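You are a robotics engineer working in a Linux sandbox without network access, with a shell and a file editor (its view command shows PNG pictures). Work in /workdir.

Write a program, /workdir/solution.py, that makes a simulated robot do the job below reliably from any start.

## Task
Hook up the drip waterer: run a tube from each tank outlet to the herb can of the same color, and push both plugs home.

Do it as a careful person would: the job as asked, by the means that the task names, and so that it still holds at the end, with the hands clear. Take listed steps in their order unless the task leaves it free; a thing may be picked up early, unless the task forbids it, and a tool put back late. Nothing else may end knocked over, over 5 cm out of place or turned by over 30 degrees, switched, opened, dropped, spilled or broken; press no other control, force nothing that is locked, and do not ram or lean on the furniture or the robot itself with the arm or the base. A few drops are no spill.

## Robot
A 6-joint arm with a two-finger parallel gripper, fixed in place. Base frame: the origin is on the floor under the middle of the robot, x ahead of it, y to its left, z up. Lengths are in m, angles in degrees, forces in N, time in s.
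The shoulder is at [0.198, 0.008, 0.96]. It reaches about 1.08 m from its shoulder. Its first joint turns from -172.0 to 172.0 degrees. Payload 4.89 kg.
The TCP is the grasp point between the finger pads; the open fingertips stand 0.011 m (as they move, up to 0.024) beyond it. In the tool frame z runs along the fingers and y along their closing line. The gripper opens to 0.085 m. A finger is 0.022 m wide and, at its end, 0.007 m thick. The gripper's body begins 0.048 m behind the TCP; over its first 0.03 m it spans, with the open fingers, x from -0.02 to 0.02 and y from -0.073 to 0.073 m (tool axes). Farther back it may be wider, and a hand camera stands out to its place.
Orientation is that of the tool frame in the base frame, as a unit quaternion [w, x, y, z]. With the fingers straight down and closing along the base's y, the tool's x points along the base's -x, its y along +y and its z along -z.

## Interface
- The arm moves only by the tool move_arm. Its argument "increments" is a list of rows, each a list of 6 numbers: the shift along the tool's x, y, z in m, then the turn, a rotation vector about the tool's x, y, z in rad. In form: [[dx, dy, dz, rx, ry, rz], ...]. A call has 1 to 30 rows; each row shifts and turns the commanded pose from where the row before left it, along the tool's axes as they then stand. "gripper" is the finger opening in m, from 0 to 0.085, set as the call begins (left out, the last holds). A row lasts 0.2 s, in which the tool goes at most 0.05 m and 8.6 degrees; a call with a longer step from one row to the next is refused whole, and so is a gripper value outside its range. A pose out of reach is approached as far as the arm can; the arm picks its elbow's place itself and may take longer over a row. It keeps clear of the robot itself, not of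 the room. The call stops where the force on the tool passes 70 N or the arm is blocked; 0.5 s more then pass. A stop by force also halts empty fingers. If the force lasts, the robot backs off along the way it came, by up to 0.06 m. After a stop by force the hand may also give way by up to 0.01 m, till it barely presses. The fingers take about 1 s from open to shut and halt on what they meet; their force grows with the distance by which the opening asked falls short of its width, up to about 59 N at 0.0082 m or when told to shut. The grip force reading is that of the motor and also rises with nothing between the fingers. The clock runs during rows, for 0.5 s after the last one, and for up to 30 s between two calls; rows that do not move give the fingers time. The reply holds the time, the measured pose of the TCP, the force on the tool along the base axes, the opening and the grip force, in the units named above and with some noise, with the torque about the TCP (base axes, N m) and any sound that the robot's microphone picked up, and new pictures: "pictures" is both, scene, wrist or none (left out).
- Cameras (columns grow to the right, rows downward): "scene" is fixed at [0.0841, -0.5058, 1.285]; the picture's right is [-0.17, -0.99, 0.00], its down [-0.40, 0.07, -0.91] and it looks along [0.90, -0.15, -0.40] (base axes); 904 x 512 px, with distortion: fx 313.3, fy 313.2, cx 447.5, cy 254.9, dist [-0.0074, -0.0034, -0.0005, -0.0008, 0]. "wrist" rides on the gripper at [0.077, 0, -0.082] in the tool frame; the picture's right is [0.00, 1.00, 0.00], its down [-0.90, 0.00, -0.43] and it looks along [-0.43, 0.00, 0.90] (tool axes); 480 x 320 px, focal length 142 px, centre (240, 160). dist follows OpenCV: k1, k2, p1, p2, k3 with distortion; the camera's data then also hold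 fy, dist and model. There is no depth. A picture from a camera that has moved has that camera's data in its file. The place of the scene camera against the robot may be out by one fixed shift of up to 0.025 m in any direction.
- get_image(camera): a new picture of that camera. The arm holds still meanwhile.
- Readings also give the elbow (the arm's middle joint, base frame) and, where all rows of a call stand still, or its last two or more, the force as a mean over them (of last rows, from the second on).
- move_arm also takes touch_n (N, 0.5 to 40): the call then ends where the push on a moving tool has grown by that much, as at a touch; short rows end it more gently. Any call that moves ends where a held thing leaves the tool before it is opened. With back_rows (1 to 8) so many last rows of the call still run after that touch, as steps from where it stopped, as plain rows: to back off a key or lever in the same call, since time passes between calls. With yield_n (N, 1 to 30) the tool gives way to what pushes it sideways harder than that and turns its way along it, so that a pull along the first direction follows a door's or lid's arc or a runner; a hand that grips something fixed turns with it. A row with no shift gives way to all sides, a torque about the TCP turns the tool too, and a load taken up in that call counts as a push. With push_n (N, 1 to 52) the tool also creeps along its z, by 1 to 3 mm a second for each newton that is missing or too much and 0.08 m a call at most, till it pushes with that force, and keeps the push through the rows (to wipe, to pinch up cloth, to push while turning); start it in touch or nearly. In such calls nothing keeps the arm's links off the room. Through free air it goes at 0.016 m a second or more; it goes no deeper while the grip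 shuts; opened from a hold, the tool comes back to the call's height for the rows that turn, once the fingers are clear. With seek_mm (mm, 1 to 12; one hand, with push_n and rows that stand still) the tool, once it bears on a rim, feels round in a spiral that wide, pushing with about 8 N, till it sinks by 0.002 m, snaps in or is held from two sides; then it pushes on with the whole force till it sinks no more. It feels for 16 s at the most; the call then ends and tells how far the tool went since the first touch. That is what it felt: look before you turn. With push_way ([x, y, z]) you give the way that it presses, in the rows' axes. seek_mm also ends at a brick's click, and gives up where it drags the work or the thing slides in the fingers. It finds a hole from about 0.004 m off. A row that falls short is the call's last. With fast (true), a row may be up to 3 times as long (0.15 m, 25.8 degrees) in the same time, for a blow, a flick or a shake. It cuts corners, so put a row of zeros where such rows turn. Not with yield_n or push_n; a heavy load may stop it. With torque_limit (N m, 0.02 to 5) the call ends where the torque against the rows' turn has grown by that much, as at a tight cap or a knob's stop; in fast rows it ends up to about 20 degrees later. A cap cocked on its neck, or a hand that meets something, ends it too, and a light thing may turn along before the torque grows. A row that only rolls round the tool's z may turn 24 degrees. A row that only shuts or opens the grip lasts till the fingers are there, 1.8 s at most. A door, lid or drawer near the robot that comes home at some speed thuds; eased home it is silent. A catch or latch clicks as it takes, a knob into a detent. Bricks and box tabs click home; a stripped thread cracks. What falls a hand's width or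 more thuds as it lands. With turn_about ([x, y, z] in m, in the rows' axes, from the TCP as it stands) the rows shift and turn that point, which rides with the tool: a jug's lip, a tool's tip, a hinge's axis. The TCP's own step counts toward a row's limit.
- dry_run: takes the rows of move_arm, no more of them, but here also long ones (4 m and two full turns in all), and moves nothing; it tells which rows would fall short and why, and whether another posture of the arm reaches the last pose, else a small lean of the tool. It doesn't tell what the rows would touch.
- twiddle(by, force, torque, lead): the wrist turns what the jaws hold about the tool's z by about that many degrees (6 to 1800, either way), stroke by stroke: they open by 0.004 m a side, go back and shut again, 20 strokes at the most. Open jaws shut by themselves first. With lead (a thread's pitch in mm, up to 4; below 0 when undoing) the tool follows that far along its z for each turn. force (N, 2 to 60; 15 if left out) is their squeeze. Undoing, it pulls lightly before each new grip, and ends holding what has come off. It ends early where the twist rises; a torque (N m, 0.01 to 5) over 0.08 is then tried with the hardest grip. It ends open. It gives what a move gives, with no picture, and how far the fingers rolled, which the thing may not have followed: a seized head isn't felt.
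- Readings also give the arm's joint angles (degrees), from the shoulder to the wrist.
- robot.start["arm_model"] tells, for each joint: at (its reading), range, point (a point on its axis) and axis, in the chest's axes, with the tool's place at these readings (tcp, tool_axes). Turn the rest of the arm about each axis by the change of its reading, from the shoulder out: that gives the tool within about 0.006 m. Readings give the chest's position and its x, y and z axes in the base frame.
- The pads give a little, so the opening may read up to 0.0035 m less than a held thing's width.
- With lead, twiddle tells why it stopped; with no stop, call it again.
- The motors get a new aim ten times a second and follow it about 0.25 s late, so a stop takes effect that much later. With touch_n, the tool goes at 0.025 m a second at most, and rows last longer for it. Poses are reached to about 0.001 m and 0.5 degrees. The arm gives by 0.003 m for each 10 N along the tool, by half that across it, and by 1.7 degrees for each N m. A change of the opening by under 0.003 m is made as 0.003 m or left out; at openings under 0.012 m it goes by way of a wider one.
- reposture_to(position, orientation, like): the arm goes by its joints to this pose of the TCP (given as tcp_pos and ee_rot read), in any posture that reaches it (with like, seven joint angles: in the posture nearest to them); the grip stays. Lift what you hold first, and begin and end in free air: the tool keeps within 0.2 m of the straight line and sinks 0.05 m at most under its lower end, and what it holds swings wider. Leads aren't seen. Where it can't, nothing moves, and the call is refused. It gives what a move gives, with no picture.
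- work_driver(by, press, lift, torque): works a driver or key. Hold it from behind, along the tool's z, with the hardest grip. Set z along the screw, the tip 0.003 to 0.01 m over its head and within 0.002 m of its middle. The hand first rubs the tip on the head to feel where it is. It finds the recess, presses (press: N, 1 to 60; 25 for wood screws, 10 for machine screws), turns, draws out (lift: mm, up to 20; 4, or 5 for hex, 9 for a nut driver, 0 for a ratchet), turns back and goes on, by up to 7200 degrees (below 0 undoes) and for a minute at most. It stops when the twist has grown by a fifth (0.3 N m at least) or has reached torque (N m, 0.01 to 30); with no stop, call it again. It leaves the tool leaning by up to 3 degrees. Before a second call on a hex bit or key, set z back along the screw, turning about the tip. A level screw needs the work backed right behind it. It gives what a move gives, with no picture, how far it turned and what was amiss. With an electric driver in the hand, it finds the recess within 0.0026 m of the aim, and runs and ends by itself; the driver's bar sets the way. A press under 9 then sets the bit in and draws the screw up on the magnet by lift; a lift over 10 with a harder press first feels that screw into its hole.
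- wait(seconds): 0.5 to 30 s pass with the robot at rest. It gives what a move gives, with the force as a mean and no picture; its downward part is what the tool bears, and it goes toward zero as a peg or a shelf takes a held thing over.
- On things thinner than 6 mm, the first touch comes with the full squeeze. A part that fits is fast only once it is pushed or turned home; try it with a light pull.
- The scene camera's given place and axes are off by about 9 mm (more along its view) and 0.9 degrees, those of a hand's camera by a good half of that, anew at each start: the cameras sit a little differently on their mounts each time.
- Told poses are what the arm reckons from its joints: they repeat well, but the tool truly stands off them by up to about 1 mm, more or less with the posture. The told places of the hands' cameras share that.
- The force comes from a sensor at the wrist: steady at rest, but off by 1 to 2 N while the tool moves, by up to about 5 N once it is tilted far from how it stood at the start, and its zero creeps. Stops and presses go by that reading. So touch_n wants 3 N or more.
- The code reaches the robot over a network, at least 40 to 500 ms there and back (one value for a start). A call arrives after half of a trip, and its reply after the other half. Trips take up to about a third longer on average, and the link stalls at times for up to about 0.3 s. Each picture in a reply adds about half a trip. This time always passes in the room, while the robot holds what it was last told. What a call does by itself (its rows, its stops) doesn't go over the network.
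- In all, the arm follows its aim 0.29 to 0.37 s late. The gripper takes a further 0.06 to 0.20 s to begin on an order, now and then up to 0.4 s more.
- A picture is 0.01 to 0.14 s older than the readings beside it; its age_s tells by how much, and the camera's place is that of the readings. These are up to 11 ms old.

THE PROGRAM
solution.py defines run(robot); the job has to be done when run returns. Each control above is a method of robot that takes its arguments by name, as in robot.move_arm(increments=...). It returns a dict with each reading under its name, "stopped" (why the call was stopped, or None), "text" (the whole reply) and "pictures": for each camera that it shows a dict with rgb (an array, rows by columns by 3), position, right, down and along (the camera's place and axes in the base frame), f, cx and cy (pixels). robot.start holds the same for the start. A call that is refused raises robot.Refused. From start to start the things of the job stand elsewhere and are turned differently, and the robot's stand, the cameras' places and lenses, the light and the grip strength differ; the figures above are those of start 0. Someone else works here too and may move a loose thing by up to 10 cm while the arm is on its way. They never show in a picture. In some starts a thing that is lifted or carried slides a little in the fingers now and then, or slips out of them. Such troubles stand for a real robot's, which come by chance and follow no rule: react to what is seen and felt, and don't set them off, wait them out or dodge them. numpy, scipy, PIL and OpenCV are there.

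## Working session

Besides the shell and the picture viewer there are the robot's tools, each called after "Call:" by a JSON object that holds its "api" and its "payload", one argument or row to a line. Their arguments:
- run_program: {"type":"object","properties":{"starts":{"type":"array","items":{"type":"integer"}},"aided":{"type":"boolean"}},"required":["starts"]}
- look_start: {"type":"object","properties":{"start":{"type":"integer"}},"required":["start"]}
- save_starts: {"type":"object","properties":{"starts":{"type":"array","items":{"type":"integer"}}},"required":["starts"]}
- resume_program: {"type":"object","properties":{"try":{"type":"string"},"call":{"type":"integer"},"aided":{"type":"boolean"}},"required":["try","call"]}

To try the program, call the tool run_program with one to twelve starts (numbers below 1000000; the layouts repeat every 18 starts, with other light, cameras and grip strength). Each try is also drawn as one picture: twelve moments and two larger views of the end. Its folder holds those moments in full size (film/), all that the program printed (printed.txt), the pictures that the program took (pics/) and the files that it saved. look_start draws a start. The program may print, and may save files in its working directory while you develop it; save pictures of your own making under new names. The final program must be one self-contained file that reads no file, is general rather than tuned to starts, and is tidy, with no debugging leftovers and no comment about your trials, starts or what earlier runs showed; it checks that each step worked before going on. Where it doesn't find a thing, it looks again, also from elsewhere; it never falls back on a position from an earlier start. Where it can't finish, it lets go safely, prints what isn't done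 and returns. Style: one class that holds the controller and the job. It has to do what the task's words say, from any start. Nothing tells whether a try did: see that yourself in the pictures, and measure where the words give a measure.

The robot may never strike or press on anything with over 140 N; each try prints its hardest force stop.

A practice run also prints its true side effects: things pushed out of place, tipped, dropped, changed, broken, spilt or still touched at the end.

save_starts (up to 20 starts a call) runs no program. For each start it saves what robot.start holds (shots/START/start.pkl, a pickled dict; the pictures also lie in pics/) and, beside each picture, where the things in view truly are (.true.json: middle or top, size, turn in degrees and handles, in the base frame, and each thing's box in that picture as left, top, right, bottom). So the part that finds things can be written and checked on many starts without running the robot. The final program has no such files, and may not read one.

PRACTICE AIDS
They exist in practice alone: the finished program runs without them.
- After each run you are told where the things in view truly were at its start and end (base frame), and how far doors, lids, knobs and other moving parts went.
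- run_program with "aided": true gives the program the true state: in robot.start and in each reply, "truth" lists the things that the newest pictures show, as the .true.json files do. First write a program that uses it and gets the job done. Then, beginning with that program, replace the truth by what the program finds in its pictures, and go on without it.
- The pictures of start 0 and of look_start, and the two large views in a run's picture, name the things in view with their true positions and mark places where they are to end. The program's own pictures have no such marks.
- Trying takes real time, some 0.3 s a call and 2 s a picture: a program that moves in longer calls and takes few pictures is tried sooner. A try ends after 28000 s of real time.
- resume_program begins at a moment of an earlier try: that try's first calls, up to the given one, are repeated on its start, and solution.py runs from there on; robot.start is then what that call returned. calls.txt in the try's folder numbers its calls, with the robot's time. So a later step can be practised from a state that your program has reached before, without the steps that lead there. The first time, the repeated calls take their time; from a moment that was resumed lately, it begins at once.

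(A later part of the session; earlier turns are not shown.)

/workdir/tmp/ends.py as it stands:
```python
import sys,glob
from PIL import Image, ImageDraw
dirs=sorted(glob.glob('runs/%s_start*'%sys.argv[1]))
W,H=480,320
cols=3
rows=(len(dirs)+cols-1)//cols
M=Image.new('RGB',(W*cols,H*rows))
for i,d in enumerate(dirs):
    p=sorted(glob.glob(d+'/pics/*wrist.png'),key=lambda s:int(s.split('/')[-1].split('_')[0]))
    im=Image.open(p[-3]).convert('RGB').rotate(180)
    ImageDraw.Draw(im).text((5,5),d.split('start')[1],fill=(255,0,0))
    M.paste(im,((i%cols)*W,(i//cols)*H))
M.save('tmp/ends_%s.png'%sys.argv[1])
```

View /workdir/tmp/ends_065.png

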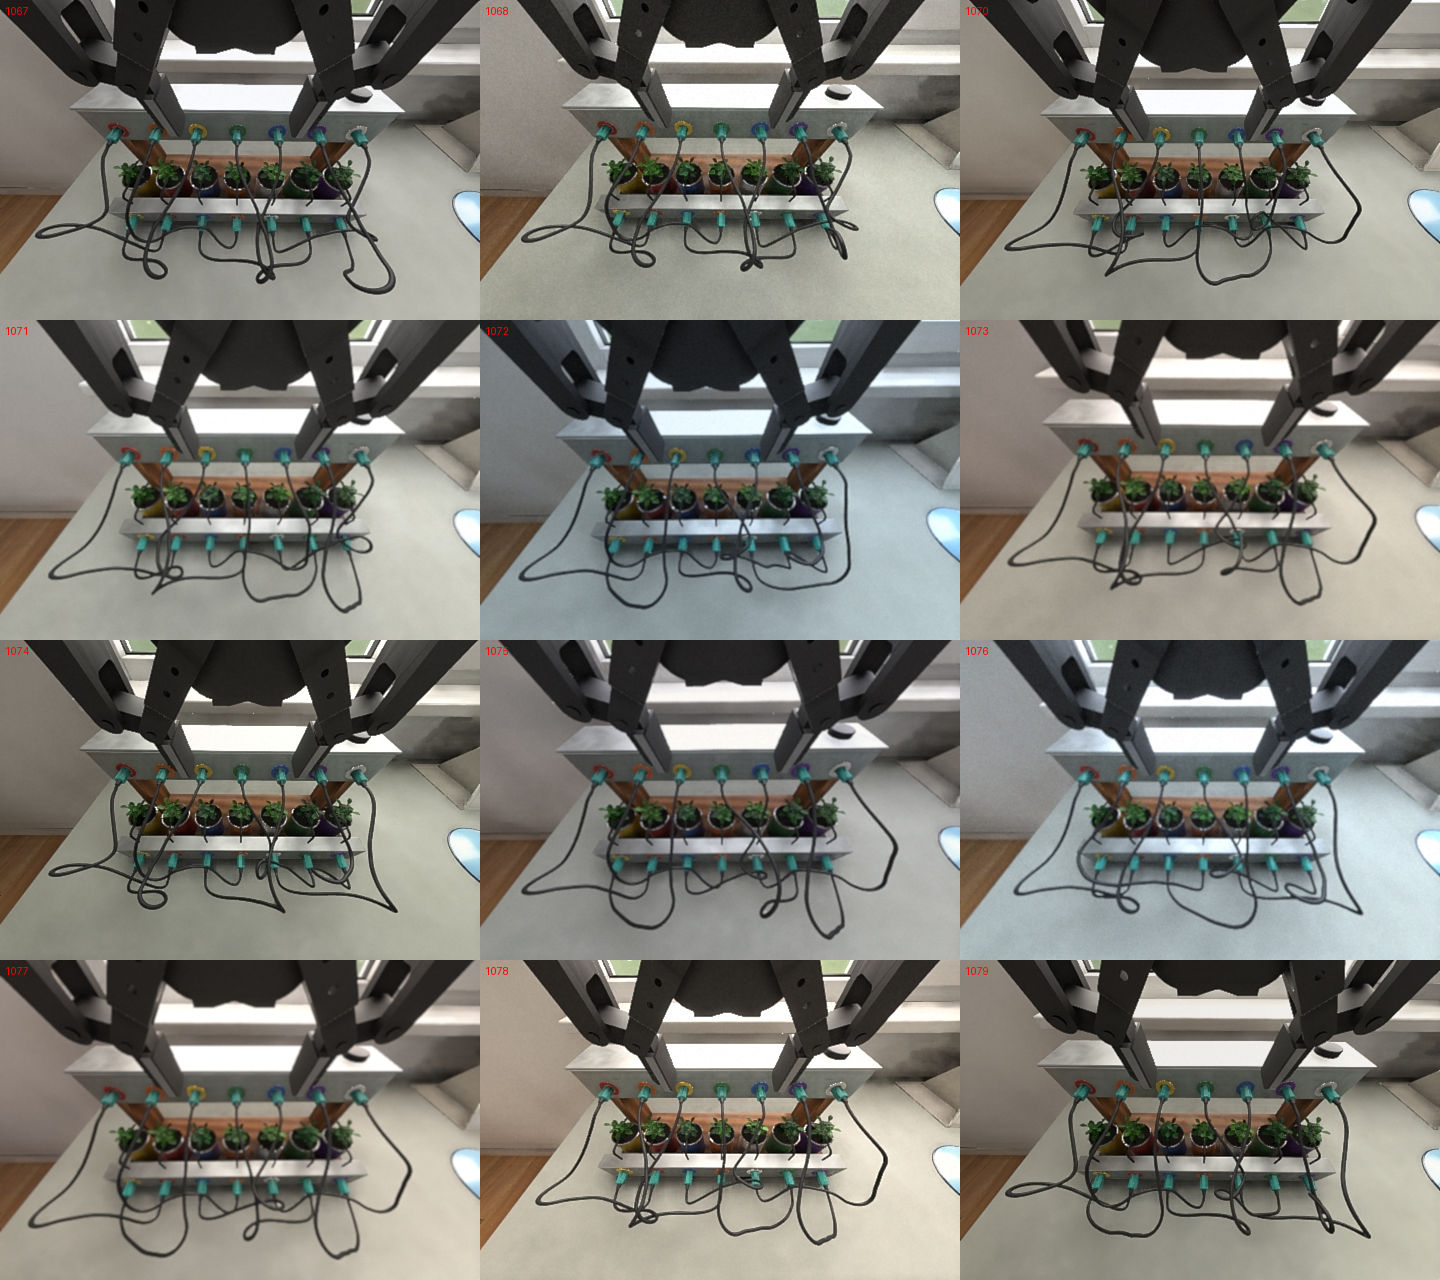

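Call:
{"api": "run_program", "payload": {
  "starts": [1080,1081,1082,1083,1084,1087]
}}

```text
start 1080: the program ran to its end; ended at 1714 s after 596 calls; force stops 0; side effects: none; picture: runs/066_start1080/film.png
truly, at the start (base frame, m): drip tube middle [0.51, 0.044, 0.743]; tube plug middle [0.615, 0.024, 0.747], turned -111.0 degrees; tube plug middle [0.601, -0.014, 0.747], turned -111.0 degrees; drip tube middle [0.534, -0.17, 0.743]; tube plug middle [0.626, -0.115, 0.747], turned -70.0 degrees; tube plug middle [0.64, -0.153, 0.747], turned -70.0 degrees; drip tube middle [0.466, -0.236, 0.743]; tube plug middle [0.569, -0.206, 0.747], turned -84.0 degrees; tube plug middle [0.573, -0.246, 0.747], turned -84.0 degrees; drip tube middle [0.555, -0.298, 0.745]; tube plug middle [0.642, -0.234, 0.747], turned -62.0 degrees; tube plug middle [0.658, -0.27, 0.747], turned -64.0 degrees; drip tube middle [0.549, -0.368, 0.744]; tube plug middle [0.652, -0.375, 0.747], turned -107.0 degrees; tube plug middle [0.65, -0.414, 0.747], turned -105.0 degrees; drip tube middle [0.449, -0.514, 0.743]
truly, at the end (base frame, m): drip tube middle [0.653, -0.192, 0.842]; tube plug middle [0.77, -0.241, 0.898], turned -91.0 degrees; tube plug middle [0.67, -0.113, 0.774], turned -89.0 degrees; drip tube middle [0.653, -0.115, 0.84]; tube plug middle [0.77, -0.113, 0.898], turned -90.0 degrees; tube plug middle [0.67, -0.177, 0.774], turned -90.0 degrees; drip tube middle [0.664, -0.338, 0.825]; tube plug middle [0.67, -0.241, 0.774], turned -89.0 degrees; tube plug middle [0.77, -0.369, 0.898], turned -90.0 degrees; drip tube middle [0.633, -0.438, 0.841]; tube plug middle [0.77, -0.432, 0.898], turned -92.0 degrees; tube plug middle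 [0.67, -0.497, 0.774], turned -90.0 degrees; drip tube middle [0.641, -0.225, 0.844]; tube plug middle [0.67, -0.305, 0.774], turned -91.0 degrees; tube plug middle [0.77, -0.177, 0.898], turned -90.0 degrees; drip tube middle [0.657, -0.47, 0.837]
All tubes are hooked up.

start 1081: the program ran to its end; ended at 1435 s after 508 calls; force stops 0; side effects: none; picture: runs/066_start1081/film.png
truly, at the start (base frame, m): drip tube middle [0.377, -0.319, 0.744]; tube plug middle [0.435, -0.407, 0.748], turned -157.0 degrees; tube plug middle [0.407, -0.422, 0.747], turned -154.0 degrees; drip tube middle [0.442, -0.399, 0.743]; tube plug middle [0.521, -0.471, 0.747], turned -144.0 degrees; tube plug middle [0.49, -0.496, 0.747], turned -143.0 degrees; drip tube middle [0.227, -0.53, 0.743]; tube plug middle [0.332, -0.537, 0.747], turned -99.0 degrees; tube plug middle [0.326, -0.576, 0.747], turned -99.0 degrees; drip tube middle [0.147, -0.563, 0.746]; tube plug middle [0.252, -0.589, 0.747], turned 82.0 degrees; tube plug middle [0.236, -0.603, 0.749], turned 56.0 degrees; drip tube middle [0.109, -0.607, 0.743]; tube plug middle [0.211, -0.632, 0.747], turned -119.0 degrees; tube plug middle [0.19, -0.685, 0.747], turned -124.0 degrees; drip tube middle [0.046, -0.586, 0.744]
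truly, at the end (base frame, m): drip tube middle [0.432, -0.504, 0.821]; tube plug middle [0.5, -0.589, 0.898], turned -135.0 degrees; tube plug middle [0.383, -0.563, 0.774], turned -135.0 degrees; drip tube middle [0.351, -0.558, 0.84]; tube plug middle [0.409, -0.679, 0.898], turned -136.0 degrees; tube plug middle [0.429, -0.518, 0.774], turned -134.0 degrees; drip tube middle [0.275, -0.657, 0.839]; tube plug middle [0.338, -0.609, 0.774], turned -134.0 degrees; drip tube middle [0.174, -0.721, 0.849]; tube plug middle [0.158, -0.79, 0.774], turned 44.0 degrees; drip tube middle [0.169, -0.762, 0.836]; tube plug middle [0.248, -0.699, 0.774], turned -134.0 degrees; tube plug middle [0.228, -0.86, 0.898], turned -135.0 degrees; drip tube middle [0.331, -0.576, 0.842]; tube plug middle [0.294, -0.654, 0.774], turned -136.0 degrees; tube plug middle [0.454, -0.634, 0.898], turned -135.0 degrees
All tubes are hooked up.

start 1082: the program ran to its end; ended at 1753 s after 516 calls; force stops 0; side effects: none; picture: runs/066_start1082/film.png
truly, at the start (base frame, m): drip tube middle [0.735, -0.123, 0.742]; tube plug middle [0.787, -0.217, 0.747], turned -162.0 degrees; tube plug middle [0.749, -0.229, 0.747], turned -162.0 degrees; drip tube middle [0.55, -0.234, 0.743]; tube plug middle [0.655, -0.254, 0.747], turned -111.0 degrees; tube plug middle [0.641, -0.291, 0.747], turned -111.0 degrees; drip tube middle [0.356, -0.27, 0.743]; tube plug middle [0.447, -0.326, 0.748], turned -132.0 degrees; tube plug middle [0.421, -0.356, 0.747], turned -132.0 degrees; drip tube middle [0.455, -0.324, 0.743]; tube plug middle [0.52, -0.41, 0.747], turned -153.0 degrees; tube plug middle [0.484, -0.428, 0.747], turned -153.0 degrees; drip tube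 middle [0.321, -0.401, 0.743]; tube plug middle [0.411, -0.459, 0.747], turned -134.0 degrees; tube plug middle [0.383, -0.488, 0.747], turned -134.0 degrees; drip tube middle [0.273, -0.501, 0.743]
truly, at the end (base frame, m): drip tube middle [0.627, -0.293, 0.84]; tube plug middle [0.712, -0.376, 0.898], turned -135.0 degrees; tube plug middle [0.596, -0.351, 0.774], turned -135.0 degrees; drip tube middle [0.569, -0.362, 0.831]; tube plug middle [0.667, -0.422, 0.898], turned -135.0 degrees; tube plug middle [0.505, -0.441, 0.774], turned -135.0 degrees; drip tube middle [0.476, -0.437, 0.838]; tube plug middle [0.531, -0.557, 0.898], turned -136.0 degrees; tube plug middle [0.55, -0.396, 0.774], turned -134.0 degrees; drip tube middle [0.383, -0.524, 0.842]; tube plug middle [0.441, -0.648, 0.898], turned -136.0 degrees; tube plug middle [0.46, -0.487, 0.774], turned -134.0 degrees; drip tube middle [0.554, -0.346, 0.832]; tube plug middle [0.641, -0.306, 0.774], turned -134.0 degrees; tube plug middle [0.622, -0.467, 0.898], turned -136.0 degrees; drip tube middle [0.466, -0.47, 0.833]
All tubes are hooked up.

start 1083: the program ran to its end; ended at 1379 s after 482 calls; force stops 0; side effects: none; picture: runs/066_start1083/film.png
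truly, at the start (base frame, m): drip tube middle [0.572, -0.274, 0.743]; tube plug middle [0.642, -0.355, 0.747], turned -150.0 degrees; tube plug middle [0.608, -0.375, 0.747], turned -150.0 degrees; drip tube middle [0.47, -0.283, 0.743]; tube plug middle [0.53, -0.372, 0.747], turned -156.0 degrees; tube plug middle [0.493, -0.388, 0.747], turned -156.0 degrees; drip tube middle [0.426, -0.414, 0.743]; tube plug middle [0.52, -0.464, 0.747], turned -128.0 degrees; tube plug middle [0.496, -0.496, 0.747], turned -128.0 degrees; drip tube middle [0.359, -0.457, 0.743]; tube plug middle [0.436, -0.532, 0.747], turned -145.0 degrees; tube plug middle [0.404, -0.555, 0.747], turned -145.0 degrees; drip tube middle [0.29, -0.492, 0.743]; tube plug middle [0.339, -0.588, 0.747], turned -164.0 degrees; tube plug middle [0.3, -0.599, 0.747], turned -164.0 degrees; drip tube middle [0.164, -0.605, 0.743]
truly, at the end (base frame, m): drip tube middle [0.494, -0.485, 0.84]; tube plug middle [0.551, -0.608, 0.898], turned -136.0 degrees; tube plug middle [0.57, -0.447, 0.774], turned -134.0 degrees; drip tube middle [0.556, -0.437, 0.84]; tube plug middle [0.641, -0.518, 0.898], turned -135.0 degrees; tube plug middle [0.525, -0.492, 0.774], turned -135.0 degrees; drip tube middle [0.416, -0.589, 0.835]; tube plug middle [0.48, -0.538, 0.774], turned -134.0 degrees; drip tube middle [0.316, -0.651, 0.84]; tube plug middle [0.415, -0.744, 0.898], turned -135.0 degrees; tube plug middle [0.299, -0.719, 0.774], turned -136.0 degrees; drip tube middle [0.471, -0.505, 0.844]; tube plug middle [0.435, -0.583, 0.774], turned -136.0 degrees; tube plug middle [0.596, -0.563, 0.898], turned -135.0 degrees; drip tube middle [0.31, -0.69, 0.837]; tube plug middle [0.39, -0.628, 0.774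], turned -134.0 degrees
All tubes are hooked up.

start 1084: the program ran to its end; ended at 1706 s after 552 calls; force stops 0; side effects: none; picture: runs/066_start1084/film.png
truly, at the start (base frame, m): drip tube middle [0.673, 0.21, 0.743]; tube plug middle [0.779, 0.196, 0.747], turned -108.0 degrees; tube plug middle [0.767, 0.158, 0.747], turned -108.0 degrees; drip tube middle [0.586, -0.007, 0.743]; tube plug middle [0.676, 0.051, 0.747], turned -68.0 degrees; tube plug middle [0.691, 0.014, 0.747], turned -68.0 degrees; drip tube middle [0.55, -0.111, 0.743]; tube plug middle [0.634, -0.044, 0.747], turned -63.0 degrees; tube plug middle [0.653, -0.08, 0.747], turned -63.0 degrees; drip tube middle [0.532, -0.196, 0.744]; tube plug middle [0.619, -0.134, 0.747], turned -64.0 degrees; tube plug middle [0.63, -0.157, 0.748], turned -58.0 degrees; drip tube middle [0.567, -0.221, 0.744]; tube plug middle [0.674, -0.218, 0.747], turned -99.0 degrees; tube plug middle [0.669, -0.254, 0.747], turned -98.0 degrees; drip tube middle [0.564, -0.349, 0.745]
truly, at the end (base frame, m): drip tube middle [0.701, -0.042, 0.842]; tube plug middle [0.82, -0.091, 0.898], turned -91.0 degrees; tube plug middle [0.72, 0.037, 0.774], turned -89.0 degrees; drip tube middle [0.703, 0.037, 0.837]; tube plug middle [0.82, 0.037, 0.898], turned -90.0 degrees; tube plug middle [0.72, -0.027, 0.774], turned -90.0 degrees; drip tube middle [0.709, -0.193, 0.833]; tube plug middle [0.72, -0.091, 0.774], turned -90.0 degrees; tube plug middle [0.82, -0.219, 0.898], turned -89.0 degrees; drip tube middle [0.713, -0.302, 0.834]; tube plug middle [0.82, -0.347, 0.898], turned -91.0 degrees; tube plug middle [0.72, -0.219, 0.774], turned -89.0 degrees; drip tube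 middle [0.69, -0.076, 0.845]; tube plug middle [0.72, -0.155, 0.774], turned -91.0 degrees; tube plug middle [0.82, -0.027, 0.898], turned -89.0 degrees; drip tube middle [0.696, -0.192, 0.83]
All tubes are hooked up.

start 1087: the program ran to its end; ended at 1486 s after 551 calls; force stops 0; side effects: none; picture: runs/066_start1087/film.png
truly, at the start (base frame, m): drip tube middle [0.528, -0.038, 0.743]; tube plug middle [0.627, -0.079, 0.747], turned -124.0 degrees; tube plug middle [0.605, -0.113, 0.747], turned -124.0 degrees; drip tube middle [0.539, -0.203, 0.743]; tube plug middle [0.643, -0.175, 0.747], turned -85.0 degrees; tube plug middle [0.646, -0.215, 0.747], turned -85.0 degrees; drip tube middle [0.484, -0.294, 0.743]; tube plug middle [0.573, -0.234, 0.747], turned -67.0 degrees; tube plug middle [0.589, -0.271, 0.747], turned -67.0 degrees; drip tube middle [0.474, -0.38, 0.744]; tube plug middle [0.568, -0.333, 0.747], turned -74.0 degrees; tube plug middle [0.58, -0.362, 0.748], turned -71.0 degrees; drip tube middle [0.519, -0.415, 0.744]; tube plug middle [0.628, -0.435, 0.747], turned -108.0 degrees; tube plug middle [0.605, -0.474, 0.747], turned -111.0 degrees; drip tube middle [0.542, -0.56, 0.743]
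truly, at the end (base frame, m): drip tube middle [0.65, -0.163, 0.838]; tube plug middle [0.77, -0.163, 0.898], turned -90.0 degrees; tube plug middle [0.67, -0.227, 0.774], turned -90.0 degrees; drip tube middle [0.637, -0.392, 0.831]; tube plug middle [0.77, -0.354, 0.898], turned -92.0 degrees; tube plug middle [0.67, -0.483, 0.774], turned -91.0 degrees; drip tube middle [0.662, -0.373, 0.835]; tube plug middle [0.77, -0.419, 0.898], turned -91.0 degrees; tube plug middle [0.67, -0.291, 0.774], turned -89.0 degrees; drip tube middle [0.644, -0.245, 0.839]; tube plug middle [0.77, -0.291, 0.898], turned -91.0 degrees; tube plug middle [0.67, -0.163, 0.774], turned -89.0 degrees; drip tube middle [0.646, -0.27, 0.836]; tube plug middle [0.67, -0.355, 0.774], turned -91.0 degrees; tube plug middle [0.769, -0.227, 0.898], turned -90.0 degrees; drip tube middle [0.654, -0.519, 0.836]
All tubes are hooked up.
```

```bash
cd /workdir && python3 tmp/ends.py 066 && md5sum solution.py keep/final_v12.py runs/066_start1087/solution.py && grep -n "^class \|^def \|^import \|^from " solution.py && grep -n -i "open(\|pickle\|truth\|self.say\|traceback\|imwrite\|checkpoint" solution.py | head; python3 -m pyflakes solution.py 2>/dev/null | head; grep -n "#" solution.py | grep -i "start\|trial\|run\b" | head
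```

```text
4896ad37203f2384bd4d87176d10db3a  solution.py
4896ad37203f2384bd4d87176d10db3a  keep/final_v12.py
4896ad37203f2384bd4d87176d10db3a  runs/066_start1087/solution.py
7:from types import SimpleNamespace as Rec
9:import cv2
10:import numpy as np
11:from scipy import ndimage
12:from scipy.optimize import least_squares, linear_sum_assignment
13:from scipy.spatial import cKDTree
14:from scipy.spatial.distance import cdist
15:from scipy.spatial.transform import Rotation
74:class DripWatererJob:
1806:def run(robot):
```

View /workdir/tmp/ends_066.png

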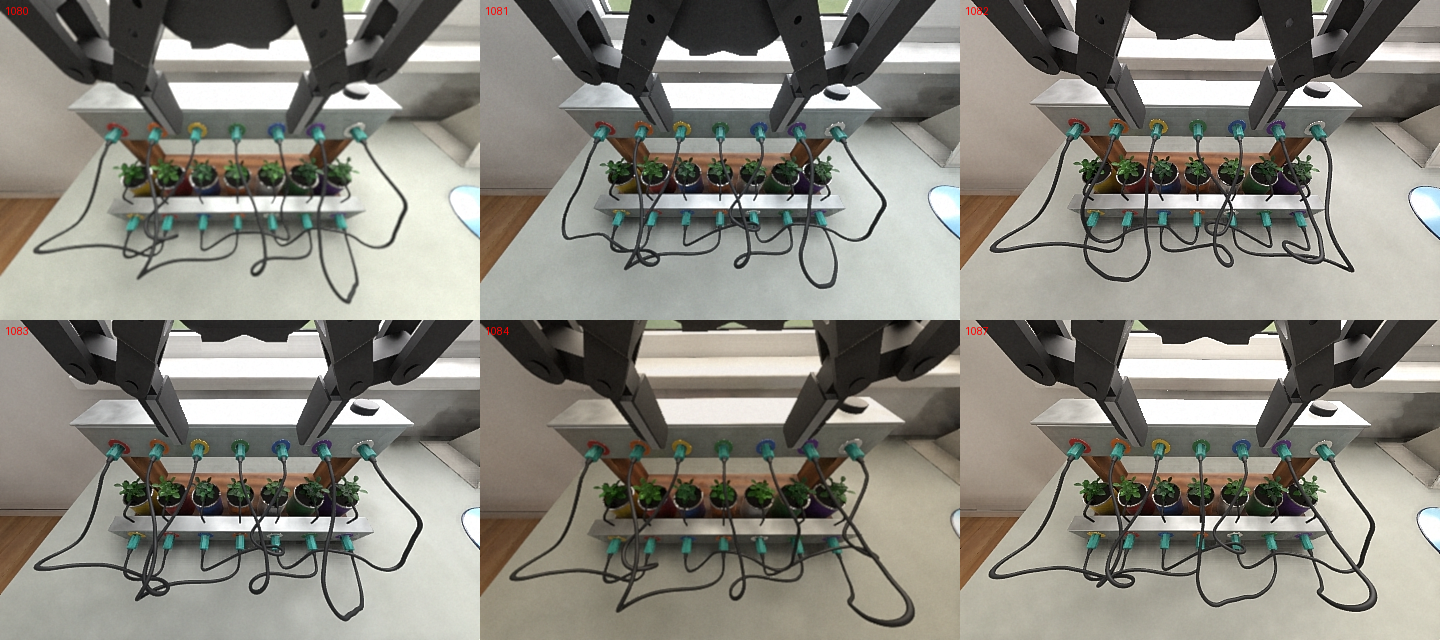

